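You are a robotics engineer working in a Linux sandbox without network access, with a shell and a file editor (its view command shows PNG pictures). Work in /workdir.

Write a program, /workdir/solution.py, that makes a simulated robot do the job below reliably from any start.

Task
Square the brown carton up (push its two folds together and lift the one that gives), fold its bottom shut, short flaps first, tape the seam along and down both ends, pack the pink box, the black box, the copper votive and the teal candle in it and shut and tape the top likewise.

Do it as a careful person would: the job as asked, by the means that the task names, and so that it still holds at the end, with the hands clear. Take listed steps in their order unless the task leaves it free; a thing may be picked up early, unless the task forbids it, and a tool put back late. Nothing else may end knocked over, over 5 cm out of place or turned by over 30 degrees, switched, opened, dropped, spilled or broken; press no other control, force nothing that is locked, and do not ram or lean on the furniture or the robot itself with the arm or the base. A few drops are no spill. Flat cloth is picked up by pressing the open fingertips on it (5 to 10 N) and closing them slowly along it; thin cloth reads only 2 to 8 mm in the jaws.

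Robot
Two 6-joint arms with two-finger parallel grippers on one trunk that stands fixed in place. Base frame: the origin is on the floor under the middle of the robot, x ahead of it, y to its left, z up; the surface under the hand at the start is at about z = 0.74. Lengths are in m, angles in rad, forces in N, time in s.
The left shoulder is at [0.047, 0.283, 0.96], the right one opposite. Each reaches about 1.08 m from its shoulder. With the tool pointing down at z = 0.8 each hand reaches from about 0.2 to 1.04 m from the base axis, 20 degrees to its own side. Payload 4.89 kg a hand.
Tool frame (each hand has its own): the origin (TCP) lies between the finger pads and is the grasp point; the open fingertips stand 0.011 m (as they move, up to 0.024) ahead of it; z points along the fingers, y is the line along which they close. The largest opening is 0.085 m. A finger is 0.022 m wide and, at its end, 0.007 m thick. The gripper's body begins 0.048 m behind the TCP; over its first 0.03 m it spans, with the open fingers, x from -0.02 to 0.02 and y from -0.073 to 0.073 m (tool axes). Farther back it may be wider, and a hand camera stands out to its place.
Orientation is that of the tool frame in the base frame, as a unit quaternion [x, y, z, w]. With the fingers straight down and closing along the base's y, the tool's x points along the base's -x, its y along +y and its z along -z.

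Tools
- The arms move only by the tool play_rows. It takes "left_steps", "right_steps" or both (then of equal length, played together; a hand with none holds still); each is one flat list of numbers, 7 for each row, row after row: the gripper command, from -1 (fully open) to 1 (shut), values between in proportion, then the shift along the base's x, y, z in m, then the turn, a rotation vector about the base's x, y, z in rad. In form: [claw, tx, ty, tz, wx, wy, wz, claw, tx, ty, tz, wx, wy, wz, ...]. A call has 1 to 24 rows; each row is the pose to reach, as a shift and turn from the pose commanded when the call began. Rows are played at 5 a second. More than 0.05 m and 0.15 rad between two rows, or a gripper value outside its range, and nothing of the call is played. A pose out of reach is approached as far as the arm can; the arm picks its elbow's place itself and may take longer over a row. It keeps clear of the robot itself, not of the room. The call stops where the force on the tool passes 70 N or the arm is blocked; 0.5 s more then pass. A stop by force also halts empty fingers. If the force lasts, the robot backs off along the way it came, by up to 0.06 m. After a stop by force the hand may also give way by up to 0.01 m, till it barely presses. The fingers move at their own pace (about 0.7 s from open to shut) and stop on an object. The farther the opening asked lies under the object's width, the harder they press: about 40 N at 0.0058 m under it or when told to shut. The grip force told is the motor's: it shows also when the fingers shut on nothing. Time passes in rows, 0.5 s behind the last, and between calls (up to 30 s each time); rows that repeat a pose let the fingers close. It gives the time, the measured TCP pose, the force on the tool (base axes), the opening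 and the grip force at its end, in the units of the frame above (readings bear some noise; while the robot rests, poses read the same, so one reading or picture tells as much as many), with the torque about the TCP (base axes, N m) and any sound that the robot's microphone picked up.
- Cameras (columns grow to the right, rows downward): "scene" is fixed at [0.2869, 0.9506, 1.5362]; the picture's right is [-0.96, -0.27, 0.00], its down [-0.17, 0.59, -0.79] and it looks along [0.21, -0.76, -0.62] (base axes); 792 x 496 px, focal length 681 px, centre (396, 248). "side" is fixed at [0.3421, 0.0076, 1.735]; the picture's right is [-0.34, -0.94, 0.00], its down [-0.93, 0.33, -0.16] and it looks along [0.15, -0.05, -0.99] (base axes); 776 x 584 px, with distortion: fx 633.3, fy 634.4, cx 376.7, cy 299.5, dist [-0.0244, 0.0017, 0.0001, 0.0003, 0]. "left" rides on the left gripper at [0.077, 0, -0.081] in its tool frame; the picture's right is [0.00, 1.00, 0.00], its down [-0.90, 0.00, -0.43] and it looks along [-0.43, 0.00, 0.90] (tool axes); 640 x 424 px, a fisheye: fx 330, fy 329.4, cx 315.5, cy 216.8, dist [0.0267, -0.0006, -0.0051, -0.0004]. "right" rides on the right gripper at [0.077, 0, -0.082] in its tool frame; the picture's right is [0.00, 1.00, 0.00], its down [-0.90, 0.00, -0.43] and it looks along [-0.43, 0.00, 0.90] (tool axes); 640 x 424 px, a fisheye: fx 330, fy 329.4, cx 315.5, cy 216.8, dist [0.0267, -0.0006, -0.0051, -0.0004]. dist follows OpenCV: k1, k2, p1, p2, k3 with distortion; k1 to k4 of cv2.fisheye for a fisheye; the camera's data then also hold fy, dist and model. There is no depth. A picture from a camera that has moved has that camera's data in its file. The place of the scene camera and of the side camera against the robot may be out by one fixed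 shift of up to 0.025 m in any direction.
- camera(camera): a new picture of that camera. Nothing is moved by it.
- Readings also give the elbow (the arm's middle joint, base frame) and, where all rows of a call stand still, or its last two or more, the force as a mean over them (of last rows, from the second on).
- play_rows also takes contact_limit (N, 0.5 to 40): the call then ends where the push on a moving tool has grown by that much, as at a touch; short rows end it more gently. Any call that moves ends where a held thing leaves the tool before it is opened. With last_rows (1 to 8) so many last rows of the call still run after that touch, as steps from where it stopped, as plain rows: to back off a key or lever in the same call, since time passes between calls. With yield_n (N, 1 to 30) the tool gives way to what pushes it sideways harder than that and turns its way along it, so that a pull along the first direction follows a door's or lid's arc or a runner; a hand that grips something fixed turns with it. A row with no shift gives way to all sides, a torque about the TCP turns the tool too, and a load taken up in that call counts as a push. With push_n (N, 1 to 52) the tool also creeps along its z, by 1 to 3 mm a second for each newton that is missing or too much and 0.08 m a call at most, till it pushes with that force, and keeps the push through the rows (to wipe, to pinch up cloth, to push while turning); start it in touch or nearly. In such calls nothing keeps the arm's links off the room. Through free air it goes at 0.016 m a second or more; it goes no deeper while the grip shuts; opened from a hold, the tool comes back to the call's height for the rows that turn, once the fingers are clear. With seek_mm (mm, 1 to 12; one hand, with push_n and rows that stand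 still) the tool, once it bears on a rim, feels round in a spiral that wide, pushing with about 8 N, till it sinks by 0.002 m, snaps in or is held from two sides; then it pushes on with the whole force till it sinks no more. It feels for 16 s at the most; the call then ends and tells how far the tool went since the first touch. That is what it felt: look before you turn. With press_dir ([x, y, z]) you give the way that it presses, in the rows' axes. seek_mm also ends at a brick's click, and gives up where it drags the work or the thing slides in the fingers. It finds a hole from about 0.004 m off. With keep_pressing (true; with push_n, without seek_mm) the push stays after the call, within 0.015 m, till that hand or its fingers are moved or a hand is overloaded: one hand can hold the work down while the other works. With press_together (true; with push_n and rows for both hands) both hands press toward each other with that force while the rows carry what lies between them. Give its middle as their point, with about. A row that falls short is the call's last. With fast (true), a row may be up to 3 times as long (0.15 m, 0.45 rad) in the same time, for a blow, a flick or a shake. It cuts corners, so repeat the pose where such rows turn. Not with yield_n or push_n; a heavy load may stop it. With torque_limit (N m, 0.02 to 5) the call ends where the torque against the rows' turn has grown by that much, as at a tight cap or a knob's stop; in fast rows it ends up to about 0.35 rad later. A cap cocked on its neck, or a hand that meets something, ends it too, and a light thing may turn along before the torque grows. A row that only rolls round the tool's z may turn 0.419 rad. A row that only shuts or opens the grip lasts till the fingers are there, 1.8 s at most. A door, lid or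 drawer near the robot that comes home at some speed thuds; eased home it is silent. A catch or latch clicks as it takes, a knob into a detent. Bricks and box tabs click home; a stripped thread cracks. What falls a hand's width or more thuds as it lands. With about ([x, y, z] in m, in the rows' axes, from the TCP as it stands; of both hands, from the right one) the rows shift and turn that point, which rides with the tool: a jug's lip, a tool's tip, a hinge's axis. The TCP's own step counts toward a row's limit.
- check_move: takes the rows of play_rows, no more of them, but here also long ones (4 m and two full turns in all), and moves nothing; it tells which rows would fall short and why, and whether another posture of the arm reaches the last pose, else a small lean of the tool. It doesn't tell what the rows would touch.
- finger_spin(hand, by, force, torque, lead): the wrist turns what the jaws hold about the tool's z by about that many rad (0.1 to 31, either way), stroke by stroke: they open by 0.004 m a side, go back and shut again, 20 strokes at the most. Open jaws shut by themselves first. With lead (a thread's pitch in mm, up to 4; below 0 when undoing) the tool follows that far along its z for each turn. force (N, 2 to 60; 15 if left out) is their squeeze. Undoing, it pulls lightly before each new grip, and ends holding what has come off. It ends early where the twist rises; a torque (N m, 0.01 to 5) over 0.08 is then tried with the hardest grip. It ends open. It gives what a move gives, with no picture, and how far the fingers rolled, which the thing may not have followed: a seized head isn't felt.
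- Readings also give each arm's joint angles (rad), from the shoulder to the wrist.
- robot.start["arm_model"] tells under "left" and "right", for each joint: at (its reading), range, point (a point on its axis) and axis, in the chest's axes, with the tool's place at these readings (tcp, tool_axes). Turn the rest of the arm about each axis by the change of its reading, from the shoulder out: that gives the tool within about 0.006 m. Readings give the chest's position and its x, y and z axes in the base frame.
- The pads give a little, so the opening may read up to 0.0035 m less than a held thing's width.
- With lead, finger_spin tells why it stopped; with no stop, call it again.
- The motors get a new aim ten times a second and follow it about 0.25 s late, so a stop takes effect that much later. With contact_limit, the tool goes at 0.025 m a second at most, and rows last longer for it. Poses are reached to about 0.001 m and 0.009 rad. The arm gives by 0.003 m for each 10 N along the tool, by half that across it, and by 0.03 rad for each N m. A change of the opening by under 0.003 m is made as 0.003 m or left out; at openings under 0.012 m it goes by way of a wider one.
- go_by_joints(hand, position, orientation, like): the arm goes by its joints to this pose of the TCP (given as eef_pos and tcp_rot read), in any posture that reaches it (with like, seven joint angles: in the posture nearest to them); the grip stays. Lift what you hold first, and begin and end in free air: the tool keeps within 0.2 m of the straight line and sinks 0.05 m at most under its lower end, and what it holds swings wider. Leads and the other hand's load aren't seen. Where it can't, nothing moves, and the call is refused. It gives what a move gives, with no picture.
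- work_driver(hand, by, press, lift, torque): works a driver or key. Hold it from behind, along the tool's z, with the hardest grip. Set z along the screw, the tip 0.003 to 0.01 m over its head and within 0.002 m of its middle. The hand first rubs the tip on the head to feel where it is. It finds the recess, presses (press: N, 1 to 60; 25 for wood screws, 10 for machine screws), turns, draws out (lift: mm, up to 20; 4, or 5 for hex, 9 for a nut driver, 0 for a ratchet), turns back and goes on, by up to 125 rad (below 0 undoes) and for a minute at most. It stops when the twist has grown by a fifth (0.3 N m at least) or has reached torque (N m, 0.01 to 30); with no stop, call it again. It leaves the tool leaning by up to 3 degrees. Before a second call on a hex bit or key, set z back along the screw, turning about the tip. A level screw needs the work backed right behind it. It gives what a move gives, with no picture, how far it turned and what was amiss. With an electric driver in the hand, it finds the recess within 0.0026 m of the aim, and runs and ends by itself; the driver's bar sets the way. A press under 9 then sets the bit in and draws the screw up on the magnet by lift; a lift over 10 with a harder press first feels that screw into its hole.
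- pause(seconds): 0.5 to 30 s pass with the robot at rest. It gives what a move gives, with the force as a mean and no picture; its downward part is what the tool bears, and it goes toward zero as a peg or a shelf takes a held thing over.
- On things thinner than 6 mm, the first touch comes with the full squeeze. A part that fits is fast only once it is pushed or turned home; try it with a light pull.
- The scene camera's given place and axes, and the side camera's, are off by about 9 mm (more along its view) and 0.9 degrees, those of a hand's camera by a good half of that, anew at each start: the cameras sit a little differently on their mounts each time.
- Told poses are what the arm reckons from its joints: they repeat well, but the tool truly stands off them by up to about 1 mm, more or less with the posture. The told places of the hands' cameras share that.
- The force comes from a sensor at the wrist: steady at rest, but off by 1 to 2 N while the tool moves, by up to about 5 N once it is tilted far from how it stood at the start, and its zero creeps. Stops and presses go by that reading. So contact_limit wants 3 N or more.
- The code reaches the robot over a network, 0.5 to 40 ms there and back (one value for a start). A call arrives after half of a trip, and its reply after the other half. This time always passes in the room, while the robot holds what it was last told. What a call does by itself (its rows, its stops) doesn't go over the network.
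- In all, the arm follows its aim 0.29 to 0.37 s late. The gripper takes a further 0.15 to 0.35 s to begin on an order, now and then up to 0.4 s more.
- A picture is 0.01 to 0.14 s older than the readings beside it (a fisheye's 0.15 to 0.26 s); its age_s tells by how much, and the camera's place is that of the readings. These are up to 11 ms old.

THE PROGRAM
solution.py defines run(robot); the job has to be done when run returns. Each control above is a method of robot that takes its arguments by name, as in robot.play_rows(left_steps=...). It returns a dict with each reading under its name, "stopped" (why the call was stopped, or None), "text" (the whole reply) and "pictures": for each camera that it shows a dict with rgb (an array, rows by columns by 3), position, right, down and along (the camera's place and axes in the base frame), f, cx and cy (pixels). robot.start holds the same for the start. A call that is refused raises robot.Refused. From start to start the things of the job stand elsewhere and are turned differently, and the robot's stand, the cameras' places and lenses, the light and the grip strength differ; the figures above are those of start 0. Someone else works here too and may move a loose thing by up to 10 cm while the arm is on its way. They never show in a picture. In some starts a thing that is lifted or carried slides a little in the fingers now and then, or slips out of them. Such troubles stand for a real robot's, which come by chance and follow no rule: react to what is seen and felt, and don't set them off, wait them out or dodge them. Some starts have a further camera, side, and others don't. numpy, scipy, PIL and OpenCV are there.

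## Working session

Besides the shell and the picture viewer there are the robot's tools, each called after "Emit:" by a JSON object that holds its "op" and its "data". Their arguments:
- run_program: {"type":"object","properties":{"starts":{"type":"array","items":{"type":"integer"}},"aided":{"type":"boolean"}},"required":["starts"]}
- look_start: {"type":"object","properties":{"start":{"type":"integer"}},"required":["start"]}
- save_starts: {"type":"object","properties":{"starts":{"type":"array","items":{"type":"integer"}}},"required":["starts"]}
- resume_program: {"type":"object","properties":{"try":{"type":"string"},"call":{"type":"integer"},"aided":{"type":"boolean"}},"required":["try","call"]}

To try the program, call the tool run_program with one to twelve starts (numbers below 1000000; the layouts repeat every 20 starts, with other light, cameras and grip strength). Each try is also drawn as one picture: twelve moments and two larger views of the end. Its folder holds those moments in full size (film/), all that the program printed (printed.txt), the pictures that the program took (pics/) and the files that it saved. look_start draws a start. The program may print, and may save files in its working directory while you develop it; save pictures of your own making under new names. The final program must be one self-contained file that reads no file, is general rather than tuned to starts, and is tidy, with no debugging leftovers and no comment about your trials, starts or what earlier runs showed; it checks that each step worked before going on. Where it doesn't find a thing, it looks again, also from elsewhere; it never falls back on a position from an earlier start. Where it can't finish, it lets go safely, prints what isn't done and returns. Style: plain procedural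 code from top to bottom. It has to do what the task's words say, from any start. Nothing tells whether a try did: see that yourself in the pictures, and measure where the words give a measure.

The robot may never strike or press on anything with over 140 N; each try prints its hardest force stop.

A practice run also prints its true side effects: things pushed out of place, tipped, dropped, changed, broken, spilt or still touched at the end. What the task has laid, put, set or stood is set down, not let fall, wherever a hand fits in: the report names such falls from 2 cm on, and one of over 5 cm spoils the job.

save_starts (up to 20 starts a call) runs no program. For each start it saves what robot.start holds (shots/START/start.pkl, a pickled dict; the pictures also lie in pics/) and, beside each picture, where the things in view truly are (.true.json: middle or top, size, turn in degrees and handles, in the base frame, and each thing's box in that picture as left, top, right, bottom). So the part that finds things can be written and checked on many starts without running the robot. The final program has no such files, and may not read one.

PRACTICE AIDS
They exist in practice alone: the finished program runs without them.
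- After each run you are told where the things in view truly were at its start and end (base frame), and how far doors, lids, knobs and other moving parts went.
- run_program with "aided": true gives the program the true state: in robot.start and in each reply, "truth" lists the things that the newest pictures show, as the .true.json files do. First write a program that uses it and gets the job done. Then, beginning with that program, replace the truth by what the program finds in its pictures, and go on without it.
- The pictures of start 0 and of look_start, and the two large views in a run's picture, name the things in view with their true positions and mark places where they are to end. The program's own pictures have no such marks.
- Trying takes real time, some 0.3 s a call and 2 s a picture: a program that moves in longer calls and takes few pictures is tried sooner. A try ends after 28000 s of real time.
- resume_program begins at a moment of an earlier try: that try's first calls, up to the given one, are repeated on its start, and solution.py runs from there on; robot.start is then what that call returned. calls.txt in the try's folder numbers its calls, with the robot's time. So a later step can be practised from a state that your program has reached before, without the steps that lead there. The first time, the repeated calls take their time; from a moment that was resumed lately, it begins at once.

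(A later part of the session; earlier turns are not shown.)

```bash
cd /workdir && ./lg 084_start823 7 -q | head -120
```

```text
 533.7 ===== 7 pack the goods
 533.7 grasp pink box (0.795 -0.065 0.740 | -150.0) [0.001 0. 0.039] 0.038
539.6 pic 41 right [0.529,0.112,0.793] 18.0 90 bbf=90 btf=-21 fbf=89 ftf=-18 lbf=89 rbf=89 rtf=-21
 539.6 pink box [ 0.796 -0.064 30.101] 0.872 0.973
 539.6 black box [ 0.704 -0.169 -1.007] 0.438 0.096
 539.6 copper votive [ 0.746 -0.474 0. ] 0.0 0.0
 539.6 teal candle [ 0.596 -0.324 0. ] 0.0 0.0
 539.6 doubted []
 561.8 l[500,550,1220] F0,0,0 o0 r[584,75,786] F0,0,0 o48g9 @ 6 (right hand): TOUCH
 561.8 set down -0.001
 566.5 grasp black box (0.570 -0.185 0.740 | -120.0) [0.002 0. 0.031] 0.016
570.8 pic 42 right [0.529,0.112,0.792] 18.0 90 bbf=90 btf=-21 fbf=89 lbf=89 ltf=-19 lw=87 rbf=89 rtf=-21
 570.8 black box [ 0.569 -0.185 60.081] 0.502 0.938
 570.8 copper votive [ 0.689 -0.352 -0.702] 0.673 0.59
 570.8 teal candle [ 0.648 -0.188 -0.513] 0.678 0.755
 570.8 doubted ['teal candle']
574.2 pic 43 right [0.529,0.112,0.792] 18.0 90 bbf=90 btf=-21 lbf=89 ltf=-19 lw=87 rbf=89 rtf=-21
576.8 pic 44 right [0.529,0.112,0.792] 18.0 90 bbf=90 btf=-21 ltf=-19 lw=87 rbf=89 rtf=-21
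 576.8 teal candle lying [ 0.694 -0.164 248.747] 0.599 0.487 0.916 1.0
 576.8 teal candle [ 0.69 -0.17 -0.664] 0.725 0.849
 605.1 r[534,-2,777] F0,0,0 o44g8 @ 6 (right hand): TOUCH
 605.1 set down -0.001
 609.8 grasp copper votive (0.750 -0.380 0.740 | 30.0) [0.004 0. 0.057] 0.002
614.4 pic 45 right [0.529,0.112,0.793] 18.0 90 bbf=90 btf=-21
 614.4 copper votive lying [ 0.725 -0.402 235.522] 0.497 0.665 0.512 0.0
 614.4 copper votive [ 0.75 -0.38 6.467] 0.826 0.774
 614.4 teal candle [ 0.716 -0.205 6.34 ] 0.777 0.498
 614.4 doubted []
 622.8 r[754,-377,887] F1,0,0 o47 @ 5 (right hand): the held thing left the tool
 625.3 grasp copper votive (0.750 -0.380 0.740 | 30.0) [0.004 0. 0.057] 0.002
 626.6 copper votive lying [ 0.71 -0.379 184.687] 0.569 0.659 0.808 0.007
 626.6 copper votive [ 0.747 -0.37 0.074] 0.721 0.776
 626.6 teal candle [ 0.716 -0.205 -0.459] 0.781 0.504
 626.6 doubted ['copper votive']
635.3 pic 47 right [0.529,0.112,0.793] 18.0 90 btf=-21
 636.6 copper votive lying [ 0.744 -0.368 195.97 ] 0.847 0.634 0.998 0.03
 636.6 copper votive [ 0.75 -0.37 0.99] 0.872 0.919
 636.6 grasp copper votive (0.750 -0.370 0.740 | 15.0) [0.004 0. 0.057] -0.001
 636.6 parking copper votive (0.600 -0.215 0.740 | 150.0)
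 636.6 grasp copper votive (0.750 -0.370 0.740 | 0.0) [0.004 0. 0.057] -0.001
 636.6 parking teal candle (0.690 -0.170 0.740 | 0.0)
 636.6 grasp teal candle (0.690 -0.170 0.740 | 150.0) [0.004 0. 0.063] 0.02
650.7 pic 49 right [0.529,0.112,0.793] 18.0 90 bbf=90 btf=-21 lbf=89 ltf=-19 lw=87 rbf=89 rtf=-21
 650.7 teal candle lying [ 0.71 -0.175 163.453] 0.606 0.575 1.0 0.0
 650.7 teal candle [ 0.691 -0.17 0.835] 0.764 0.812
 650.7 copper votive [ 0.749 -0.368 1.708] 0.579 0.863
 650.7 doubted []
 672.3 r[694,-170,802] F2,0,1 o48g19 @ 3 (right hand): TOUCH
 672.3 set down -0.001
 676.2 grasp copper votive (0.750 -0.370 0.740 | 15.0) [0.004 0. 0.057] -0.001
 676.2 parking copper votive (0.600 -0.215 0.740 | 150.0)
 676.2 grasp copper votive (0.750 -0.370 0.740 | 0.0) [0.004 0. 0.057] -0.001
 676.2 parking teal candle (0.690 -0.170 0.740 | 0.0)
 676.2 grasp teal candle (0.690 -0.170 0.740 | 150.0) [0.004 0. 0.063] 0.02
 695.7 teal candle lying [ 0.71 -0.177 160.417] 0.605 0.609 1.0 0.0
 695.7 teal candle [ 0.69 -0.17 0.516] 0.768 0.816
 695.7 copper votive [ 0.748 -0.368 3.807] 0.63 0.845
 695.7 doubted []
 717.4 r[693,-170,804] F1,0,0 o48g19 @ 3 (right hand): TOUCH
 717.4 set down 0.001
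 721.2 grasp copper votive (0.750 -0.370 0.740 | 15.0) [0.004 0. 0.057] -0.001
 721.2 parking copper votive (0.600 -0.215 0.740 | 150.0)
 721.2 grasp copper votive (0.750 -0.370 0.740 | 0.0) [0.004 0. 0.057] -0.001
 721.2 parking teal candle (0.690 -0.170 0.740 | 0.0)
 721.2 grasp teal candle (0.690 -0.170 0.740 | 150.0) [0.004 0. 0.063] 0.02
 740.6 teal candle lying [ 0.706 -0.182 144.57 ] 0.603 0.55 1.0 0.0
 740.6 teal candle [ 0.69 -0.17 -5.356] 0.787 0.806
 740.6 copper votive [ 0.748 -0.368 -0.542] 0.667 0.861
 740.6 doubted []
 762.3 @ 3 (right hand): TOUCH
 762.3 set down 0.0
 766.2 grasp copper votive (0.750 -0.370 0.740 | 15.0) [0.004 0. 0.057] -0.001
 766.2 parking copper votive (0.600 -0.215 0.740 | 150.0)
 766.2 grasp copper votive (0.750 -0.370 0.740 | 0.0) [0.004 0. 0.057] -0.001
 766.2 parking teal candle (0.690 -0.170 0.740 | 0.0)
 766.2 grasp teal candle (0.690 -0.170 0.740 | 150.0) [0.004 0. 0.063] 0.02
 785.8 teal candle lying [ 0.71 -0.177 160.492] 0.604 0.595 1.0 0.0
 785.8 teal candle [ 0.69 -0.17 0.534] 0.767 0.83
 785.8 copper votive [ 0.748 -0.368 1.392] 0.566 0.84
 785.8 doubted []
 807.6 @ 3 (right hand): TOUCH
 807.6 set down -0.0
 811.5 grasp copper votive (0.750 -0.370 0.740 | 15.0) [0.004 0. 0.057] -0.001
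 811.5 parking copper votive (0.600 -0.215 0.740 | 150.0)
 811.5 grasp copper votive (0.750 -0.370 0.740 | 0.0) [0.004 0. 0.057] -0.001
 811.5 parking teal candle (0.690 -0.170 0.740 | 0.0)
 811.5 grasp teal candle (0.690 -0.170 0.740 | 150.0) [0.004 0. 0.063] 0.02
 830.9 teal candle lying [ 0.706 -0.182 144.13 ] 0.604 0.564 1.0 0.0
 830.9 teal candle [ 0.691 -0.17 -5.274] 0.767 0.829
 830.9 copper votive [ 0.749 -0.368 -2.671] 0.595 0.74
 830.9 doubted []
 852.6 @ 3 (right hand): TOUCH
 852.6 set down -0.0
 856.5 grasp copper votive (0.750 -0.370 0.740 | 15.0) [0.004 0. 0.057] -0.001
 856.5 parking copper votive (0.600 -0.215 0.740 | 150.0)
 856.5 grasp copper votive (0.750 -0.370 0.740 | 0.0) [0.004 0. 0.057] -0.001
 856.5 parking teal candle (0.690 -0.170 0.740 | 0.0)
 856.5 grasp teal candle (0.690 -0.170 0.740 | 150.0) [0.004 0. 0.063] 0.02
 876.1 teal candle lying [ 0.706 -0.183 143.982] 0.606 0.595 1.0 0.0
 876.1 teal candle [ 0.69 -0.17 0.587] 0.766 0.819
 876.1 copper votive [ 0.748 -0.367 2.145] 0.697 0.813
 876.1 doubted []
 897.8 @ 3 (right hand): TOUCH
 897.8 set down 0.0
 901.7 Traceback (most recent call last):
 File "solution.py",line 2323,in run
 step()
 File "solution.py",line 2208,in pack_goods
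 pack(name)
 File "solution.py",line 2202,in pack
 raise Stuck('the %s could not be packed' % name)
<run_path>.Stuck: the copper votive could not be packed
 >> [0.529,0.112,0.793] 18.0 90 bbf=90 btf=-21 ftf=-18 ltf=-19 lw=87 rbf=89 rtf=-21
```

```bash
cd /workdir && cat src/p6_plan.py
```

```text
# ---------------------------------------------------------------- choosing where to work

def leg(left=None, right=None, gaps=(0, 0), load=None):
    """A stretch of work to be checked for room: each hand's poses and opening, and what the left hand carries.

    A left hand with no poses waits at AWAY."""
    poses = {hand: np.reshape(T, (-1, 4, 4)) for hand, T in zip(HANDS, (left, right)) if T is not None}
    return poses, dict(zip(HANDS, gaps)), {'left': load}


def least_room(frames, legs, blocks, least=None):
    """For each frame, the least room that the arms have on these legs; frames with none are not followed up."""
    least = np.full(len(frames), 0.04) if least is None else least.copy()
    for poses, gaps, loads in legs:
        alive = np.flatnonzero(least > 0)
        for part in np.array_split(alive, len(alive) // 400 + 1) if len(alive) else ():
            q = {hand: solve_joints(hand, frames[part, None] @ T) for hand, T in poses.items()}
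            free = room({'left': solve_joints('left', AWAY), **q}, blocks, gaps, loads).min(1)
            for angles in q.values():
                free[(np.abs(np.diff(angles, axis=1)) > 2.6).any((1, 2))] = -1
            least[part] = np.minimum(least[part], free)
    return least


def low_balls(legs, bulk):
    """Those balls, of the hands on these legs and of the carton's bulk, that come low enough to meet a good."""
    balls = np.concatenate([bulk] + [carried(T, hand_balls(gaps[hand])).reshape(-1, 4) for poses, gaps, _ in legs
                                     for hand, T in poses.items()])
    return balls[balls[:, 2] - balls[:, 3] < 0.085]


def goods_near(balls, margin):
    """For each good, whether it stands within this margin of balls[..., n, 4]."""
    return np.stack([ball_gap(balls, [W['blocks'][name]]) < margin for name in GOODS], -1)


def table_room(frames, x, y):
    """How far a rectangle of these half sizes stays inside the table's front and right edges."""
    corners = carried(inv(W['things']['table']) @ frames, np.c_[rectangle(-x, x, -y, y, 0), np.zeros(4)])
    return corners[..., :2].min((-1, -2))


def closing_legs(hinge, splay):
    short, straddle = short_flaps_path(hinge, splay), straddle_path(hinge)
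    left, right = left_flap_path(hinge, splay), right_flap_path(hinge, splay)
    return [leg(*zip(*short[:2], short[-1])), leg(short[-1][0], [straddle[0], straddle[-1]], (0, WIDE)),
            leg(left[:2] + left[-1:], straddle[-1], (0, WIDE)), leg(left[-1], right[:2] + right[-1:], (0, 0.06))]


def taping_legs(hinge):
    first = gun_approach(hinge)[2:] + [taping_pose(hinge, *at)
                                       for at in ((-0.135, -0.05, 15), (-0.122, -0.047, 15, 11), (-0.045, 0.012, -3))]
    second = [taping_pose(hinge, *at) for at in ((-0.04, 0.012, -5), (0.135, 0.01, -50), (0.124, -0.052, -50),
                                                 (0.124, -0.052, -50, -11), (0.125, -0.052, -35), (0.155, -0.046, -35))]
    return [leg(second, side_hold(hinge), (0.022, 0), gun_load(GUN_LEAN)),
            leg(first, right_flap_path(hinge, 0)[-1], (0.022, 0.06), gun_load(GUN_LEAN)),
            leg([truing_pose(hinge, gap) for gap in (0.11, 0)], right_flap_path(hinge, 0)[-1], (0.022, 0.06), gun_load(GUN_LEAN))]


def tumble_legs(spread):
    base = up(TABLE)
    paths = [inv(base) @ tumble_path(k, base, base, spread, 0.012)[0][::5] for k in (1, 0)]
    return [leg(*zip(up(0.06) @ path[0], *path), gaps=(0.06, 0.06)) for path in paths]


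def packing_legs():
    splays = [leg(*zip(*splay_path(UPRIGHT, out)[::6])) for out in (X, Y)]
    return splays + [leg(right=[up(h) @ packed_pose(name) @ good_grip(name) for h in (0, 0.2)], gaps=(0, 0.055))
                     for name in GOODS]


def stations():
    """The best places to fold, tape and pack the carton; each with the way to squeeze it and the low balls of that work."""
    spins = vec([turn(Z, yaw) for yaw in range(-8, 49, 4)])
    frames = np.concatenate([pose(place) @ spins for place in grid(0.54, 0.08, 0.2, 0.2, 0.01)])
    fixed = obstacles('carton', *GOODS)
    bulk = np.r_[box_balls(0.125, 0.1, 0.01, 0.26), box_balls(0.145, 0.12, 0.15, 0.19), box_balls(0.145, 0.09, 0.02, 0.2)]
    clear = np.concatenate([ball_gap(carried(part, bulk), fixed) for part in np.array_split(frames, 50)])
    least = np.minimum(table_room(frames, 0.115, 0.09), clear).clip(max=0.02)
    for hinge, spin in ((UPRIGHT, 0), (BOTTOM_UP, 0), (BOTTOM_UP, 4)):
        least = least_room(frames @ turn(Z, spin), taping_legs(hinge), obstacles('carton', 'gun', *GOODS), least)
    least = least_room(frames, closing_legs(UPRIGHT, 25) + closing_legs(BOTTOM_UP, 0) + packing_legs(), fixed, least)
    options = []
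    for spread in (45, 32):
        free = least_room(frames, tumble_legs(spread), fixed, least)
        merit = free + 2 * free.clip(max=0.008) + uniform_filter(free.clip(0).reshape(41, 41, -1), 5, mode='constant').ravel()
        balls = low_balls(tumble_legs(spread) + taping_legs(BOTTOM_UP), bulk)
        options += [(merit[i] - 0.006 * goods_near(carried(frames[i], balls), 0.012).sum(), frames[i], spread, balls)
                    for i in np.flatnonzero(free > 0)]
    best = []
    for _, frame, spread, balls in sorted(options, key=lambda option: -option[0]):
        if len(best) < 12 and not any(spread == other[1] and same_place(frame, other[0], 1.5) for other in best):
            best.append((frame, spread, carried(frame, balls)))
    return best


def upend_room(lying, station, slant, blocks):
    """The least room while the sleeve is taken from where it lies to the station, and the low balls of that."""
    frames = upend_frames(lying, station)
    pairs = [[frames[0] @ T for T in pinch_pair(slant, 0.085)]]
    pairs += [[frame @ T for T in pinch_pair(slant)] for frame in frames[:2] + frames[3::2] + frames[-1:]]
    legs = [leg(*zip(*pairs, [station @ T for T in pinch_pair(slant, 0.06)]), gaps=(0.046, 0.046))]
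    bulk = carried(vec(frames), box_balls(0.11, 0.085, 0.002, 0.26))
    free = min(least_room(np.eye(4)[None], legs, blocks)[0], ball_gap(bulk[1:], blocks).min())
    lowered = [({hand: up(-TABLE) @ T for hand, T in poses.items()}, gaps, loads) for poses, gaps, loads in legs]
    return free, low_balls(lowered, bulk[1:].reshape(-1, 4) - (0, 0, TABLE, 0)) + (0, 0, TABLE, 0)


def best_upending(lying, station, blocks):
    """That room and those balls for the best slant of the hands, and the slant."""
    return max(((*upend_room(lying, station, slant, blocks), slant) for slant in (45, 50, 56, 64)),
               key=lambda found: min(found[0], 0.02))


SQUARED = shift(0, -0.06, 0)


def choose_opening_place(flat, station, taken):
    """Where to square the flat carton up, as near as may be to where it lies.

    Also returns the goods in the way of that, and the low balls of that and of standing the carton on end."""
    frames = vec([pose(place) @ turn(Z, heading(flat) + spin) for place in grid(*flat[:2, 3], 0.16, 0.14, 0.02)
                  for spin in range(-32, 33, 8)])
    way, spin = norm(frames[:, :2, 3] - flat[:2, 3], axis=1), np.tile(np.abs(range(-32, 33, 8)), len(frames) // 9)
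    slid = way + spin > 1e-6
    fixed = obstacles('carton', *GOODS)
    sheet = vec([(x, y, 0.006, 0) for x in np.linspace(-0.131, 0.131, 10) for y in np.linspace(-0.185, 0.185, 14)])
    arcs = [squaring_pair(2, -0.006)] + [squaring_pair(angle, 0) for angle in (14, 45, 100)]
    legs = [leg(*zip(*arcs), gaps=(0.05, 0.05)), leg(right=pressing_path(), gaps=(0, 0.05))]
    least = np.where(slid, ball_gap(carried(frames, sheet), fixed) - 0.006, 1)
    least = least_room(frames, legs, fixed, np.minimum(least, table_room(frames, 0.07, 0.19)).clip(max=0.02))
    least[slid] = least_room(frames, [leg(*slide_pair(0.01))], fixed, least)[slid] - 0.006
    alive = np.flatnonzero(least > 0.002)
    near = goods_near(carried(frames[alive], low_balls(legs, sheet[:0])), 0.004)
    near[slid[alive]] |= goods_near(carried(frames[alive][slid[alive]], low_balls(legs, sheet)), 0.008)
    for share in (0.25, 0.5, 0.75):
        passing = vec([blend(flat, T, share) for T in frames[alive]]).reshape(-1, 4, 4)
        near |= goods_near(carried(passing, sheet), 0.0) & slid[alive, None]
    costs = slid[alive] + 8 * way[alive] + 0.02 * spin[alive] + 1.5 * (near & ~taken).sum(1) + 60 * (0.012 - least[alive]).clip(0)
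    options = []
    for k in np.argsort(costs):
        if options and costs[k] > min(option[0] for option in options):
            break
        frame = frames[alive[k]]
        free, balls = min((best_upending(frame @ SQUARED @ shift(0, aside, 0), station, fixed)[:2] for aside in (-0.018, 0.012)),
                          key=lambda found: found[0])
        if free > 0.002 and ball_gap(carried(blend(flat, frame, 0.5), sheet), fixed) > -0.002:
            more = goods_near(balls, 0.008) & ~near[k]
            options.append((costs[k] + 1.5 * (more & ~taken).sum() + 100 * max(0.015 - free, 0), frame, near[k],
                            np.r_[balls, carried(frame, low_balls(legs, sheet)), carried(blend(flat, frame, 0.5), sheet)]))
    if not options:
        raise Stuck('no place to square the carton up at')
    return min(options, key=lambda option: option[0])[1:]


def grasp_room(name, frames, hold, blocks, least=None):
    """The least room that the right hand has to come down to this hold on the good in each of these frames."""
    way = [shift(height * frames[0, 2, :3]) @ hold for height in (0, 0.03, 0.08, 0.2)]
    return least_room(frames, [leg(right=way, gaps=(0, GOODS[name][2] + 0.014))], blocks, least)


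def possible_grasps(name, odd):
    """The good's frame in all turns that look the same, and holds in that frame, each with its drawback."""
    (_, length, _, height), depth, thing = GOODS[name], SPOTS[name][2], W['things'][name]
    if tipped(thing):
        return thing[None], [(lying_grip(name, slant, side), 0.0003 * (45 - slant)) for slant in (45, 38, 0) for side in (1, -1)]
    oddities = itertools.product((0, -0.01, 0.01, -0.02, 0.02) if length else [0], (0, depth - 0.014), (0, -10, 10, -20))
    holds = [(shift(offset, 0, rise) @ turn(Y, tilt, (0, 0, height - depth)) @ good_grip(name),
              0.1 * abs(offset) + 0.15 * rise + 0.0001 * abs(tilt)) for offset, rise, tilt in oddities]
    return vec([thing @ turn(Z, spin) for spin in range(0, 360, 180 if length else 15)]), holds if odd else holds[:1]


def choose_grasp(name, odd=False, but=(), blocked=()):
    """How a good is best gripped: its frame, turned, the hand's pose in that frame, and the room there.

    An odd grip, which will not do for packing, may be off the middle, shallow and tilted, and may brush other goods;
    a good on its side has no other. Poses like those in which the hand was blocked are left out."""
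    frames, holds = possible_grasps(name, odd)
    options = []
    for hold, drawback in holds:
        free = grasp_room(name, frames, hold, obstacles(name, *but)) + (0.007 if odd else -tipped(frames[0]))
        free = grasp_room(name, frames, hold, obstacles(*GOODS, *but), free)
        for T in blocked:
            free[norm((frames @ hold - T) @ (0.075, 0, -0.1, 1), axis=1) < 0.015] = -1
        twist = np.nan_to_num(np.abs(solve_joints('right', frames @ hold)[:, 5]), nan=9)
        options += zip(np.minimum(free, 0.012) - 0.0005 * twist - drawback - (free < 0.002), frames, [hold] * len(frames), free)
    return max(options, key=lambda option: option[0])[1:]


def gun_room(frames, slant):
    """The room that the left hand has at this slant to take the gun up from each of these frames."""
    hand = gun_grip(slant)
    return least_room(frames, [leg([hand, hand @ up(-0.06), up(0.05) @ hand @ up(-0.06), up(0.17) @ hand], gaps=(0.06, 0))],
                      obstacles('gun'))


def gun_slant(gun):
    """The most slanting hand that reaches the gun's handle."""
    return max(range(GUN_LEAN, -5, -5), key=lambda slant: min(gun_room(gun[None], slant)[0], 0.01))


def choose_drag():
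    """The pose in which the shut left hand presses on the gun's hub, and the shortest way to where the handle can be gripped."""
    gun, blocks = W['things']['gun'], obstacles('gun')
    ways = grid(0, 0, 0.18, 0.18, 0.015) * (1, 1, 0)
    frames = vec([shift(way) @ gun for way in ways])
    free = np.maximum(gun_room(frames, 0), gun_room(frames, 10))
    free = np.min([free, table_room(frames, 0.06, 0.06), ball_gap(carried(frames, GUN_BALLS), blocks) + 0.01], 0)
    for share in (0.33, 0.67):
        free = np.minimum(free, ball_gap(carried(vec([shift(share * way) @ gun for way in ways]), GUN_BALLS), blocks) + 0.025)
    for way in sorted(ways[free > 0.015], key=norm)[:20]:
        hands = vec([tip(apply(gun, HUB), lean(tilt, way), turn(Z, spin)[:3, 0]) for tilt in (10, 25)
                     for spin in range(0, 360, 30)])
        ends = [np.eye(4), up(0.06), shift(way), up(0.06) @ shift(way)]
        rooms = np.min([least_room(end @ hands, [leg(np.eye(4))], blocks) for end in ends], 0)
        if rooms.max() > 0.005:
            return hands[rooms.argmax()], way
    raise Stuck('no room to take the tape gun')


def choose_laying(gun):
    """For the gun on its rim: the hold on its roll, the hand's poses over, at and away from a free spot, and that spot."""
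    hold, above, blocks = inv(gun) @ roll_grip(gun, 0), gun[2, :3], obstacles('gun')
    half_over = turn(np.cross(above, Z), 42, ROLL * (1, 1, 0) - ROLL_RADIUS * above) @ hold
    frames = vec([pose(place) @ turn(Z, spin) for place in grid(*gun[:2, 3], 0.24, 0.24, 0.03) for spin in range(0, 360, 20)])
    free = np.minimum(table_room(frames, 0.09, 0.09), ball_gap(carried(frames, GUN_BALLS), blocks) - 0.01).clip(max=0.02)
    ways = [up(0.18) @ half_over, half_over, shift(0.1 * above - 0.025 * Z) @ half_over]
    free = least_room(frames, [leg(ways, gaps=(0.075, 0))], blocks, np.minimum(free, gun_room(frames, 10)))
    if free.max() <= 0:
        raise Stuck('no room to lay the tape gun flat')
    spot = frames[np.argmax(free - 0.02 * norm(frames[:, :3, 3] - gun[:3, 3], axis=1) - (free <= 0))]
    return hold, spot @ ways, spot


def open_carton(station):
    """The room that the carton takes while it is packed."""
    return hull(station, np.concatenate(carton_shape(UPRIGHT, 0, *[-25] * 4)) * (1.06, 1.08, 1))


def choose_parking(name):
    """A spot for a good that is out of the way of all the work, and where it can be set down and gripped again; or None.

    A good on its side is to stand there or, if the hold does not allow that, to lie so that a better hold does."""
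    _, length, width, height = GOODS[name]
    frames = vec([pose(place) @ turn(Z, spin) for place in table_places(0.015) for spin in range(0, 360, 30)])
    half, radius = max(length - width, 0) / 2, width * (0.65 if length else 0.5)
    ends = carried(frames, vec((half, 0, 0.01, radius), (-half, 0, 0.01, radius)))
    local = apply(inv(W['things']['table']), frames[:, :3, 3])
    least = np.min([ball_gap(ends, obstacles(name)) - 0.015, local[:, :2].min(1) - 0.035, 0.56 - local[:, 0]], 0).clip(max=0.012)
    hold, again = W['held'][2] if 'right' in W['load'] else choose_grasp(name, True)[1], good_grip(name)
    if hold[2, 2] > -0.5:
        frames, again = frames @ on_side(name), lying_grip(name, 45, 1)
    least = grasp_room(name, frames, again, obstacles(name) + [open_carton(W['station'])], least)
    least = grasp_room(name, frames, hold, obstacles(name), least)
    earlier = [other for other in list(GOODS)[:list(GOODS).index(name)] if other in W['blocks']]
    work = np.concatenate([W['work']] + [carried(np.matmul(*choose_grasp(other, True, ['carton', name])[:2]),
                                                 hand_balls(GOODS[other][2] + 0.014))
                                         for other in earlier])
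    spread = work[:, 3] ** 2 - (work[:, 2] - TABLE - height - 0.01).clip(0) ** 2
    work = np.c_[work[:, :2], np.full(len(work), TABLE + 0.01), np.sqrt(spread.clip(0))][spread >= 0]
    for part in np.array_split(np.flatnonzero(least > 0), 20):
        least[part] = np.minimum(least[part], pair_gap(ends[part], work[None]) - 0.01)
    if least.max() <= 0.002:
        return None
    distance = norm(frames[:, :3, 3] - W['things'][name][:3, 3], axis=1)
    return frames[np.argmax(np.where(least > 0.002, least - 0.01 * distance, -1))]


def in_the_way(work, margin):
    """For each good, whether it is this near the work's balls or has too little room to be gripped beside the open carton."""
    carton, W['blocks']['carton'] = W['blocks']['carton'], open_carton(W['station'])
    cramped = [choose_grasp(name, but=GOODS)[2] < margin * 0.4 for name in GOODS]
    W['blocks']['carton'] = carton
    return goods_near(work, margin) | cramped


def plan_parking(wanted, urgent):
    """Spots for as many of the wanted goods as can be moved, in the order of moving; each is noted as standing there."""
    waiting, moves = [name for name, flag in zip(GOODS, wanted) if flag], []
    while waiting:
        rooms = {name: choose_grasp(name, True)[2] for name in waiting}
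        name = max(waiting, key=lambda name: rooms[name] + (rooms[name] > 0.012 and urgent[list(GOODS).index(name)]))
        waiting.remove(name)
        spot = choose_parking(name) if rooms[name] > 0.002 else None
        if spot is not None:
            moves.append((name, spot))
            place_thing(name, spot)
    return moves


def plan_clearing(upending):
    """The goods to put aside for the work at the station, with their spots; and whether that leaves none in the way."""
    W['work'] = W['work at the station']
    if upending:
        W['work'] = np.r_[W['work'], best_upending(W['things']['carton'], W['station'], obstacles('carton', *GOODS))[1]]
    things, blocks = dict(W['things']), dict(W['blocks'])
    moves = plan_parking(in_the_way(W['work'], 0.005), goods_near(W['work'], 0.005))
    clear = not goods_near(W['work'], 0).any()
    W.update(things=things, blocks=blocks)
    return moves, clear


def plan_work():
    """Choose the station. Returns where to square the carton up, and the goods to put aside first with their spots."""
    things, blocks = W['things'], W['blocks']
    for W['station'], W['spread'], work in stations():
        W.update({'things': dict(things), 'blocks': dict(blocks), 'work at the station': work})
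        try:
            place, near, more = choose_opening_place(things['flat'], W['station'], in_the_way(work, 0.012))
            W['work'] = np.r_[work, more]
            moves = plan_parking(in_the_way(work, 0.012) | near | goods_near(more, 0.008), near)
            place_carton('lying', place @ SQUARED)
            if all(name in dict(moves) for name, flag in zip(GOODS, near) if flag) and plan_clearing(True)[1]:
                return place, moves
        except Stuck:
            continue
        finally:
            W.update(things=things, blocks=blocks)
    raise Stuck('no place to work at')
```

```bash
cd /workdir && sed -n 1,200p src/p7_job.py
```

```text
# ---------------------------------------------------------------- feeling the way

NOTHING = np.zeros((0, 4))


def both(frame, path):
    """The left and the right hand's poses along a path of pairs in this frame."""
    return [[frame @ pair[i] for pair in path] for i in (0, 1)]


def nudged(hand, way):
    return shift(way) @ W['aim'][hand]


def bear(hand, way, wanted, tare, most=0.008, stiffness=2500):
    """Move a hand along way till it presses with about the wanted force. Returns how far that was."""
    gone = 0
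    for _ in range(9):
        lack = wanted - (tare - force(hand)) @ way
        step = np.clip(np.clip(lack / stiffness, -0.003, 5 / stiffness), -most - gone, most - gone)
        if -2.5 < lack < 0.8 or abs(step) < 0.0003:
            break
        must(move(**{hand: nudged(hand, step * way)}, hold=2), 'pressing')
        gone += step
    return gone


def withdraw(*hands, height=0.1):
    """Draw hands back along their fingers and up."""
    back = {hand: W['aim'][hand] @ up(-0.04) for hand in hands}
    must(move(**{hand: [T, up(height - 0.04) @ T] for hand, T in back.items()}, step=0.03), 'withdrawing')


def bring(hand, goal, name):
    """Take what a hand holds up to the goal's height and then there. Returns whether the hand still holds it."""
    try:
        rise = goal[2, 3] - W['aim'][hand][2, 3]
        if rise > 0.02 and name in GOODS:
            must(move(**{hand: nudged(hand, rise * Z)}, step=0.025), 'lifting the ' + name)
        if gripping(hand):
            travel(**{'left': AWAY, hand: goal}, but=[name])
    except Stuck:
        if gripping(hand):
            raise
    return gripping(hand)


# ---------------------------------------------------------------- the goods

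def short_of(hand, T):
    return norm(W['at'][hand][:3, 3] - T[:3, 3])


def pick_up(name, odd=False):
    """Lift a good with the right hand. Returns False if the hand has no room for that."""
    _, length, width, _ = GOODS[name]
    blocked = []
    for _ in range(8):
        frame, hold, free = choose_grasp(name, odd, blocked=blocked)
        trace('grasp', name, frame, hold[:3, 3], free)
        if free < 0.002 or len(blocked) > 2:
            return False
        before = W['things'][name]
        travel(left=AWAY, right=up(0.09) @ frame @ hold, right_gap=width + 0.014)
        if not still_there(name):
            continue
        now = W['things'][name]
        frame = shift(now[:3, 3] - before[:3, 3]) @ turn(Z, wrap(heading(now) - heading(before), 180), before[:3, 3]) @ frame
        hand = frame @ hold
        move(right=up(0.055) @ hand, hold=1)
        if move(right=hand, contact_limit=7) and short_of('right', hand) > 0.004:
            blocked.append(hand)
        else:
            grip(right=width - 0.003)
            if grip_force('right') < (4.5 if length else 10):
                grip(right=width - 0.006)
            if gripping('right'):
                lower = good_shape(name)[0] * (1, 1, 0.2)
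                W['load']['right'] = carried(inv(hold), np.c_[lower, np.full(len(lower), 0.012)])
                W['held'] = name, frame, hold
                if not move(right=up(0.12) @ hand, step=0.02, hold=1) and gripping('right'):
                    return True
                del W['load']['right']
        grip(right=width + 0.014)
        must(move(right=up(0.12) @ hand), 'leaving the ' + name)
    raise Stuck('the %s could not be picked up' % name)


def put_down(target=None, height=0.1):
    """Take the held good to that height over the target (or over where it stood) and set it down.

    Returns 'down', 'lost', or 'blocked' if it is still held."""
    name, home, hold = W['held']
    hand = (home if target is None else target) @ hold
    if bring('right', up(height) @ hand, name):
        move(right=up(-0.008) @ hand, contact_limit=5)
        trace('set down', W['at']['right'][2, 3] - hand[2, 3])
        if gripping('right') and short_of('right', hand) > 0.02:
            must(move(right=up(height) @ hand, step=0.02), 'lifting the ' + name)
            return 'blocked'
    there = gripping('right') or short_of('right', hand) < 0.02
    del W['load']['right']
    grip(right=GOODS[name][2] + 0.008)
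    back = W['aim']['right'] @ up(-0.04)
    must(move(right=[back, up(max(0, hand[2, 3] + height - back[2, 3])) @ back], step=0.025, hold=2), 'leaving the ' + name)
    return 'down' if there else 'lost'


def nearest_good(name):
    others = [other for other in GOODS if other != name and other in W['blocks']]
    if not others:
        raise Stuck('no room to grip the ' + name)
    return min(others, key=lambda other: norm(W['things'][other][:3, 3] - W['things'][name][:3, 3]))


def set_aside(name, spot=None):
    """Move a good out of the way, to this spot or to any. Returns False if there is no room for that."""
    for _ in range(4):
        spot = choose_parking(name) if spot is None else spot
        trace('parking', name, spot)
        if spot is None or not pick_up(name, True):
            return False
        if tipped(W['things'][name]):
            spot = choose_parking(name)
        result = 'blocked' if spot is None else put_down(spot)
        if result == 'down':
            place_thing(name, spot)
            return True
        if result == 'blocked':
            put_down()
        find_again(name, W['lost'])
        look_over_goods()
        spot = None
    raise Stuck('the %s could not be put aside' % name)


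def clear_station(upending):
    for _ in range(3):
        if all(set_aside(name, spot) for name, spot in plan_clearing(upending)[0]):
            return


def look_over_goods():
    for name in GOODS:
        if name in W['blocks']:
            find_again(name)


# ---------------------------------------------------------------- squaring the carton up

def make_room():
    """Choose where to work, and move the goods that are in the way there. Returns where to square the carton up."""
    for _ in range(4):
        place, moves = plan_work()
        trace('station', W['station'], W['spread'], 'place', place, [name for name, _ in moves])
        stuck = next((name for name, spot in moves if not set_aside(name, spot)), None)
        if stuck is None:
            return place
        if not set_aside(nearest_good(stuck)):
            break
    raise Stuck('the goods could not be moved out of the way')


def slide_flat(place):
    """Press on the flat carton with both hands and slide it there."""
    travel(*[W['things']['flat'] @ T for T in slide_pair(0.07)], left_gap=0, right_gap=0)
    if not still_there('flat'):
        return False
    flat = W['things']['flat']
    must(move(*both(flat, [slide_pair(0.03)]), hold=2), 'coming down on the carton')
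    tares = {hand: force(hand) for hand in HANDS}
    must(move(*both(flat, [slide_pair(0.009)]), step=0.008, hold=2), 'pressing on the carton')
    for hand in HANDS:
        bear(hand, -Z, 7, tares[hand], 0.005)
    pressing = [inv(flat) @ W['aim'][hand] for hand in HANDS]
    must(move(*[[blend(flat, place, share) @ T for share in np.linspace(0.2, 1, 5)] for T in pressing], step=0.008, hold=1),
         'sliding the carton')
    place_thing('flat', place)
    must(move(*both(place, [slide_pair(0.07)]), step=0.02), 'leaving the carton')
    return True


def bend_walls(flat):
    """Raise the flat carton's upper fold, and press its walls over as far as they go, so that they spring back to square.

    Returns False if the folds were missed."""
    def arc(angles, squeezes):
        return both(flat, [squaring_pair(*at) for at in zip(angles, squeezes)])

    across = flat[:3, 1]
    must(move(*arc([2], [-0.005]), step=0.02, hold=2), 'going to the folds')
    tare = force('left')
    must(move(*arc([2], [0.0088]), step=0.003, hold=1), 'pushing the folds together')
    must(move(*arc([5, 8, 11, 14], [0.0088] * 4), step=0.015, hold=2), 'lifting the fold')
    if (force('left') - tare) @ across < 10:
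        return False
    angles = np.arange(18, 101, 4.1)
    stop = move(*arc(angles, np.interp(angles, (14, 30, 45), (0.0088, 0.0007, 0))), step=0.015, hold=1)
    if stop and W['at']['right'][2, 3] < TABLE + 0.15:
        return False
```

```bash
cd /workdir && sed -n 200,643p src/p7_job.py
```

```text
        return False
    away = nudged('left', 0.04 * across)
    must(move(left=[away, shift(0.08 * across + 0.15 * Z) @ away]), 'leaving the fold')
    pressing = [flat @ T for T in pressing_path()]
    must(move(right=pressing, step=0.012, hold=19), 'bending the walls over')
    must(move(right=[pressing[2], up(0.005) @ pressing[1], up(0.025) @ pressing[0]], step=0.02), 'letting the walls spring back')
    return True


def square_up():
    """Make room, bring the flat carton to its place, and open it to a sleeve that lies on a long wall."""
    place = make_room()
    for _ in range(7):
        flat = W['things']['flat']
        if norm(flat[:3, 3] - place[:3, 3]) > 0.008 or abs(heading(flat) - heading(place)) > 2.5:
            if not slide_flat(place):
                place = make_room()
                continue
        travel(*[W['things']['flat'] @ up(0.06) @ T for T in squaring_pair(2, -0.005)], left_gap=0.05, right_gap=0.05)
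        if not still_there('flat'):
            place = make_room()
            continue
        flat = W['things']['flat']
        if norm(flat[:3, 3] - place[:3, 3]) > 0.008 or abs(heading(flat) - heading(place)) > 2.5:
            continue
        bent = bend_walls(flat)
        if bent:
            place_carton('lying', flat @ SQUARED)
        must(move(**{hand: nudged(hand, 0.01 * SIDE[hand] * flat[:3, 1] + 0.07 * Z) for hand in HANDS}), 'leaving the folds')
        if bent and see_carton('lying'):
            return
        find_again('flat')
    raise Stuck('the carton did not square up')


# ---------------------------------------------------------------- turning the carton

def carry_carton(path):
    """Both hands take the carton along a path of pairs, and back if it meets something. Returns whether they got there."""
    W['load'] = dict.fromkeys(HANDS, NOTHING)
    stop = move(*zip(*path[1:-1]), step=0.022) or move(*[up(0.02) @ T for T in path[-1]], contact_limit=12)
    if not stop:
        move(*path[-1], step=0.012, hold=2)
    elif 'held thing left' not in stop:
        reached = np.argmin([norm(pair[0] - W['aim']['left']) for pair in path[:-1]])
        move(*zip(*path[reached::-1]), step=0.015)
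    W['load'] = {}
    return not stop


def stand_on_end():
    """Take the sleeve by its short bottom flaps and stand it at the station, bottom up."""
    for _ in range(6):
        clear_station(True)
        lying = W['things']['carton']
        slant = best_upending(lying, W['station'], obstacles('carton'))[2]
        frames = upend_frames(lying, up(0.001) @ W['station'])
        travel(*[frames[0] @ T for T in pinch_pair(slant, 0.085, W['shear'])], left_gap=0.046, right_gap=0.046)
        if not still_there('carton'):
            continue
        pinch = [frames[0] @ T for T in pinch_pair(slant, 0, W['shear'])]
        if not move(*pinch, contact_limit=8) or max(map(short_of, HANDS, pinch)) < 0.01:
            grip(left=0, right=0)
            grips = [inv(frames[0]) @ W['aim'][hand] for hand in HANDS]
            if min(map(opening, HANDS)) > 0.0008 and carry_carton([[frame @ T for T in grips] for frame in frames]):
                place_carton('sleeve', W['station'])
        grip(left=0.03, right=0.03)
        must(move(*[W['aim'][hand] @ up(-0.07) for hand in HANDS], step=0.025), 'leaving the flaps')
        state = see_carton('sleeve', 'lying')
        if state == 'sleeve':
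            return clear_station(False)
        if state is None:
            break
        look_over_goods()
    raise Stuck('the carton could not be stood on end')


def turn_over():
    """Squeeze the carton between both hands and turn it upright, in two quarter turns."""
    states = ('bottom shut', 'on end', 'open')
    k = 0
    for _ in range(7):
        start = W['things']['carton']
        hover, near, tight = (tumble_path(k, start, up(0.001) @ W['station'], W['spread'], gap)[0]
                              for gap in (0.03, 0.012, -0.002))
        travel(*[up(0.06) @ T for T in hover[0]], left_gap=0.06, right_gap=0.06)
        if not still_there('carton'):
            clear_station(False)
            continue
        must(move(*near[0], step=0.02, hold=2), 'going to the walls')
        must(move(*tight[0], step=0.005, hold=2), 'squeezing the walls')
        if carry_carton(tight):
            place_carton(states[k + 1], W['station'])
        across = unit(W['aim']['left'][:3, 3] - W['aim']['right'][:3, 3])
        must(move(*[[nudged(hand, SIDE[hand] * out * across + height * Z)
                     for out, height in ((0.01, 0), (0.03, 0), (0.05, 0.08))] for hand in HANDS],
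                  step=0.02), 'leaving the walls')
        state = see_carton(states[k + 1], states[k])
        if state is None:
            break
        if state == states[k]:
            look_over_goods()
            clear_station(False)
        k = states.index(state)
        if k == 2:
            return
    raise Stuck('the carton could not be turned over')


# ---------------------------------------------------------------- shutting and taping

def splay_flaps(hinge):
    """Bend the upper flaps outward, so that they are clear of each other and a hand has room between them."""
    frame, state = W['things']['carton'], 'splayed sleeve' if hinge == BOTTOM_UP else 'splayed'
    for out in (X, Y):
        path = splay_path(hinge, out)
        travel(*[frame @ T for T in path[0]], left_gap=0, right_gap=0)
        must(move(*both(frame, path[1:2]), step=0.02), 'going between the flaps')
        must(move(*both(frame, path[2:]), step=0.01, hold=2), 'bending the flaps out')
        must(move(*both(frame, [up(height) @ path[4] for height in (0.03, 0.05)]), step=0.015), 'leaving the flaps')
    place_carton(state, frame)
    if not see_carton(state):
        raise Stuck('the open carton is not to be found')


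def fold_flaps(hinge):
    """Fold the short flaps, then the long ones; the right hand ends holding all of them down."""
    for _ in range(3):
        frame, splay = W['things']['carton'], max(0, -W['bends'].min())
        short = short_flaps_path(hinge, splay)
        travel(*[frame @ T for T in short[0]], left_gap=0, right_gap=0)
        must(move(*both(frame, short[1:2]), step=0.025), 'going to the short flaps')
        if not move(*both(frame, short[2:5]), step=0.01, contact_limit=20):
            break
        must(move(*both(frame, short[1::-1]), step=0.02), 'leaving the short flaps')
        splay_flaps(hinge)
    else:
        raise Stuck('the short flaps are jammed')
    left, right = left_flap_path(hinge, splay), right_flap_path(hinge, splay)
    straddle = [frame @ T for T in straddle_path(hinge)]
    must(move(*both(frame, short[5:]), step=0.01, hold=2), 'folding the short flaps')
    must(move(right=[frame @ short[i][1] for i in (-3, -5)], step=0.02), 'leaving the near flap')
    W['grip']['right'] = WIDE
    must(move(right=[up(0.02) @ W['aim']['right'], up(0.02) @ straddle[0], straddle[0]], step=0.02, hold=2),
         'opening over the near flap')
    must(move(right=straddle[1:], step=0.01, hold=2), 'holding the short flaps')
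    must(move(left=nudged('left', 0.04 * frame[:3, 0] + 0.07 * Z)), 'leaving the far flap')
    travel(left=frame @ left[0])
    must(move(left=frame @ left[1], step=0.025, hold=2), 'going to the left flap')
    tare = force('left')
    must(move(left=[frame @ T for T in left[2:] + [up(-0.006) @ left[-1]]], step=0.01, hold=2), 'folding the left flap')
    must(move(right=nudged('right', 0.11 * Z), step=0.03, hold=2), 'leaving the short flaps')
    bear('left', -Z, 20, tare)
    travel(right=frame @ right[0], right_gap=0.06)
    must(move(right=frame @ right[1], step=0.025, hold=2), 'going to the right flap')
    W['tare'] = force('right')
    must(move(right=[frame @ T for T in right[2:] + [up(-0.006) @ right[-1]]], step=0.01, hold=2), 'folding the right flap')
    must(move(left=nudged('left', 0.05 * frame[:3, 1] + 0.08 * Z), step=0.03, hold=2), 'leaving the left flap')
    state = 'bottom shut' if hinge == BOTTOM_UP else 'top shut'
    place_carton(state, frame)
    if not see_carton(state, hands=['left']):
        raise Stuck('the flaps are not shut')


def holds_gun():
    return gripping('left') and 0.015 < opening('left') < 0.035


def drag_gun():
    """Press on the gun where it lies too near something to be gripped, and draw it away."""
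    hand, way = choose_drag()
    trace('drag', hand, way)
    travel(left=up(0.06) @ hand, left_gap=0)
    must(move(left=up(0.015) @ hand, hold=2), 'going to the tape gun')
    tare = force('left')
    move(left=up(-0.008) @ hand, contact_limit=6)
    bear('left', -Z, 12, tare)
    move(left=nudged('left', way), step=0.008, hold=1)
    must(move(left=nudged('left', 0.06 * Z)), 'leaving the tape gun')
    place_thing('gun', shift(way) @ W['things']['gun'])
    find_again('gun')


def lay_gun_flat():
    """Take the gun that has landed on its rim by the roll, tilt it half over at a free spot, and let it down on a finger."""
    gun = W['things']['gun']
    hold, (over, down, away), spot = choose_laying(gun)
    hands = vec([roll_grip(gun, tilt) for tilt in (0, 10, -10, 20, -20, 30, -30)])
    free = least_room(hands, [leg([np.eye(4), up(-0.1)], gaps=(0.07, 0))], obstacles('gun'))
    trace('laying', spot, free)
    hand = hands[free.clip(max=0.002).argmax()]
    travel(left=hand @ up(-0.13), left_gap=0.07)
    if not still_there('gun'):
        return
    hand = W['things']['gun'] @ inv(gun) @ hand
    move(left=hand @ up(-0.06), hold=1)
    if not move(left=hand, contact_limit=10) or short_of('left', hand) < 0.012:
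        grip(left=0)
        W['load']['left'] = carried(inv(hold), GUN_BALLS)
        if not move(left=up(0.1) @ hand @ up(-0.1), step=0.02, hold=1) and bring('left', over, 'gun'):
            move(left=up(0.03) @ down, step=0.02, hold=2)
            move(left=up(-0.01) @ down, contact_limit=5)
            grip(left=0.075)
            move(left=away, step=0.006, hold=2)
            place_thing('gun', spot)
        del W['load']['left']
    grip(left=0.075)
    withdraw('left', height=0.14)
    find_again('gun', W['lost'])


def fetch_gun():
    """Lift the gun. Its handle rises first in a loose grip, so that the head hangs lower than it is to be for taping."""
    for _ in range(8):
        if tipped(W['things']['gun']):
            lay_gun_flat()
            continue
        slant = gun_slant(W['things']['gun'])
        trace('gun slant', slant, gun_room(W['things']['gun'][None], slant))
        if gun_room(W['things']['gun'][None], slant)[0] <= 0:
            drag_gun()
            continue
        travel(left=up(0.05) @ W['things']['gun'] @ gun_grip(slant) @ up(-0.06), left_gap=0.06)
        if not still_there('gun'):
            continue
        hand = W['things']['gun'] @ gun_grip(slant)
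        move(left=hand @ up(-0.045), hold=1)
        if not move(left=hand, contact_limit=7):
            grip(left=0.0195)
            W['load']['left'] = gun_load(GUN_LEAN, GUN_SAG)
            if holds_gun():
                move(left=up(0.2 * sin(GUN_LEAN + 5 - slant)) @ hand, step=0.01, hold=2)
                grip(left=0)
            if holds_gun() and not move(left=up(0.17) @ hand, step=0.02, hold=1) and holds_gun():
                del W['blocks']['gun']
                return
            del W['load']['left']
        grip(left=0.06)
        withdraw('left')
    raise Stuck('the tape gun could not be picked up')


def return_gun():
    """Lay the gun down where it was taken from; if it has slipped, find it and see to that."""
    home = W['things']['gun']
    for _ in range(3):
        hand = home @ gun_grip(gun_slant(home))
        W['load']['left'] = gun_load(GUN_LEAN, GUN_SAG)
        if holds_gun() and bring('left', up(0.17) @ hand, 'gun'):
            slide = see_handle()[0]
            trace('slide', slide)
            nearer = home @ shift(-max(slide - 0.016, 0), 0, 0)
            hand = nearer @ gun_grip(gun_slant(nearer))
            move(left=[up(0.17) @ hand, up(0.025) @ hand], step=0.015, hold=2)
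        laid = holds_gun()
        if laid:
            move(left=up(-0.002) @ hand, contact_limit=8)
        del W['load']['left']
        grip(left=0.06)
        withdraw('left')
        if laid:
            return place_thing('gun', home)
        find_again('gun', W['lost'] @ inv(gun_grip(GUN_LEAN)))
        if same_place(W['things']['gun'], home, 3):
            return
        fetch_gun()
    raise Stuck('the tape gun could not be put back')


def ready_gun(hinge):
    """Push the gun's head against the left wall, which turns it in the fingers to a known lean, and take it to the near end.

    Returns whether it got there without sliding or turning again, and without moving the carton under the right hand."""
    frame, holding = W['things']['carton'], force('right')
    approach = [frame @ T for T in gun_approach(hinge)]
    for _ in range(4):
        W['load']['left'] = gun_load(GUN_LEAN, GUN_SAG, GUN_SAG + 10)
        travel(left=frame @ truing_pose(hinge, 0.11))
        if norm(force('right') - holding) > 4:
            break
        must(move(left=frame @ truing_pose(hinge, 0), step=0.01, hold=2), 'truing the tape gun')
        must(move(left=approach[0], step=0.025, hold=2), 'leaving the wall')
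        W['load']['left'] = gun_load(GUN_LEAN)
        slide, before = see_handle()
        if slide > 0.022 or norm(force('right') - holding) > 4:
            break
        must(move(left=approach[1:], step=0.02, hold=2), 'going to the near end')
        after = see_handle()[1]
        trace('handle', slide, (before & after).sum() / (before | after).sum())
        if (before & after).sum() > 0.8 * (before | after).sum():
            return True
    return False


def hold_beside_seam(hinge):
    """The right hand gives the seam free and holds the carton down beside it."""
    frame = W['things']['carton']
    W['grip']['right'] = 0.066
    lifted = nudged('right', 0.04 * Z)
    must(move(right=[lifted, shift(-0.11 * frame[:3, 1]) @ lifted]), 'leaving the seam')
    W['grip']['right'] = 0
    must(move(right=up(0.03) @ frame @ side_hold(hinge), hold=2), 'going to the side')
    note(W['reply'], ['right'])
    W['tare'] = force('right')
    must(move(right=up(-0.003) @ frame @ side_hold(hinge), step=0.008, hold=2), 'holding the carton')


def lay_tape(hinge):
    """Roll the tape up the near end, along the seam and down the far end, and cut it.

    Returns whether the roller met no edge, and the tape was heard to run on each of the three and to part only at the end."""
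    frame = W['things']['carton']
    ahead = frame[:3, 0]

    def roll(*points, step=0.006):
        must(move(left=[frame @ taping_pose(hinge, *point) for point in points], step=step, hold=2), 'taping')

    def ran(rips):
        whole = heard('rip') >= rips and not heard('snap') and holds_gun()
        trace('tape heard', heard('rip'), heard('snap'), whole)
        W['heard'] = []
        return whole

    def press_on_wall(x, heights, pitch, way):
        roll((x, heights[0], pitch), step=0.012)
        tare = force('left')
        x += way * bear('left', way * ahead, 2.6, tare, 0.024, 800)
        twists = [2, 3.2, 4.5, 6, 8, 11]
        for z, wanted in zip(heights[1:], (6, 4.5)):
            roll((x, z, pitch, way * twists[0]))
            while twists[1:] and way * (tare - force('left')) @ ahead < wanted:
                del twists[0]
                roll((x, z, pitch, way * twists[0]))
            trace('wall', x, twists[0], way * (tare - force('left')) @ ahead, heard('rip'))
        return x, way * twists[0]

    low = -0.047 if hinge == BOTTOM_UP else -0.044
    in_air = force('left')
    W['heard'] = []
    for pitch in (15, 17, 15, 18):
        near, twist = press_on_wall(-0.133, (low, low, -0.028), pitch, 1)
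        if heard('rip'):
            break
        trace('tape did not catch')
        roll((-0.135, -0.028, pitch))
    else:
        return False
    W['heard'] = []
    roll((near, 0.004, pitch, twist), (near, 0.012, 14, 1), (near + 0.003, 0.02, 10), (near + 0.011, 0.027, 4),
         (near + 0.023, 0.027, 0))
    if not ran(1) or (in_air - force('left')) @ ahead > 3.5:
        return False
    tare = force('left')
    roll((near + 0.023, 0.019, 0))
    top = 0.019 - bear('left', -Z, 8, tare, 0.016)
    beyond = near + 0.238 + top
    for x, pitch, sink in ((-0.07, -3, 0), (-0.04, -5, 0), (0.02, -5, 0), (0.06, -20, 0.001), (0.075, -35, 0.0025),
                           (0.09, -50, 0.0025)):
        top -= sink
        roll((x, top, pitch), step=0.008)
        if (in_air - force('left')) @ ahead > 5:
            return False
        if x == -0.04 and W['grip']['right'] > 0:
            if not ran(1):
                return False
            hold_beside_seam(hinge)
        top -= bear('left', -Z, 8, tare, 0.004, 2500 + 28 * pitch)
    roll((beyond, top, -50))
    if not ran(3):
        return False
    far, twist = press_on_wall(beyond, top - vec(0.01, 0.02, 0.04), -50, -1)
    whole = ran(1)
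    roll((far, top - 0.059, -50, twist), step=0.002)
    trace('near, top, beyond, far', near, top, beyond, far)
    snaps = heard('snap')
    for depth, pitch in ((0.059, -42), (0.056, -38), (0.051, -34), (0.045, -29)):
        roll((far, top - depth, pitch, twist))
        if heard('snap') > snaps:
            break
    roll((far, top - depth, pitch))
    return whole and heard('snap') > 0


def clear_gun():
    """Take the gun's head off the carton, whichever face it is on."""
    frame = W['things']['carton']
    x = apply(inv(frame) @ W['aim']['left'] @ inv(gun_grip(GUN_LEAN)), ROLLER)[0]
    out = frame[:3, 0] * np.sign(x) * (abs(x) > 0.1)
    must(move(left=[nudged('left', 0.03 * out + 0.01 * Z), nudged('left', 0.045 * out + 0.085 * Z)], step=0.015),
         'leaving the tape')


def tape_seam(hinge):
    """The left hand tapes while the right one holds the flaps down; afterwards they must stay shut by themselves."""
    state = 'bottom shut' if hinge == BOTTOM_UP else 'top shut'
    for _ in range(5):
        fetch_gun()
        bear('right', -Z, 12 if W['grip']['right'] > 0 else 18, W['tare'])
        try:
            whole = ready_gun(hinge) and lay_tape(hinge)
        except Stuck:
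            if holds_gun():
                raise
            whole = False
        clear_gun()
        if whole:
            withdraw('right')
        return_gun()
        if whole and see_carton(state, state.replace('shut', 'sprung')) == state:
            return
        if whole or not see_carton(state, hands=['left']):
            break
    raise Stuck('the tape does not hold')


# ---------------------------------------------------------------- packing

def pack(name):
    """Set a good down on the carton's floor, which is felt at the right depth."""
    for _ in range(6):
        if not pick_up(name):
            if not set_aside(name) and not set_aside(nearest_good(name)):
                break
            continue
        result = put_down(W['things']['carton'] @ packed_pose(name), 0.21)
        if result == 'blocked' and see_carton('splayed', hands=['left']):
            result = put_down(W['things']['carton'] @ packed_pose(name), 0.21)
        if result == 'down':
            del W['blocks'][name]
            return
        if result == 'blocked':
            break
        find_again(name, W['lost'])
    raise Stuck('the %s could not be packed' % name)


def pack_goods():
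    W['work'] = W['work at the station']
    for name in GOODS:
        pack(name)
    if not see_carton('splayed'):
        raise Stuck('the packed carton is not to be found')
```

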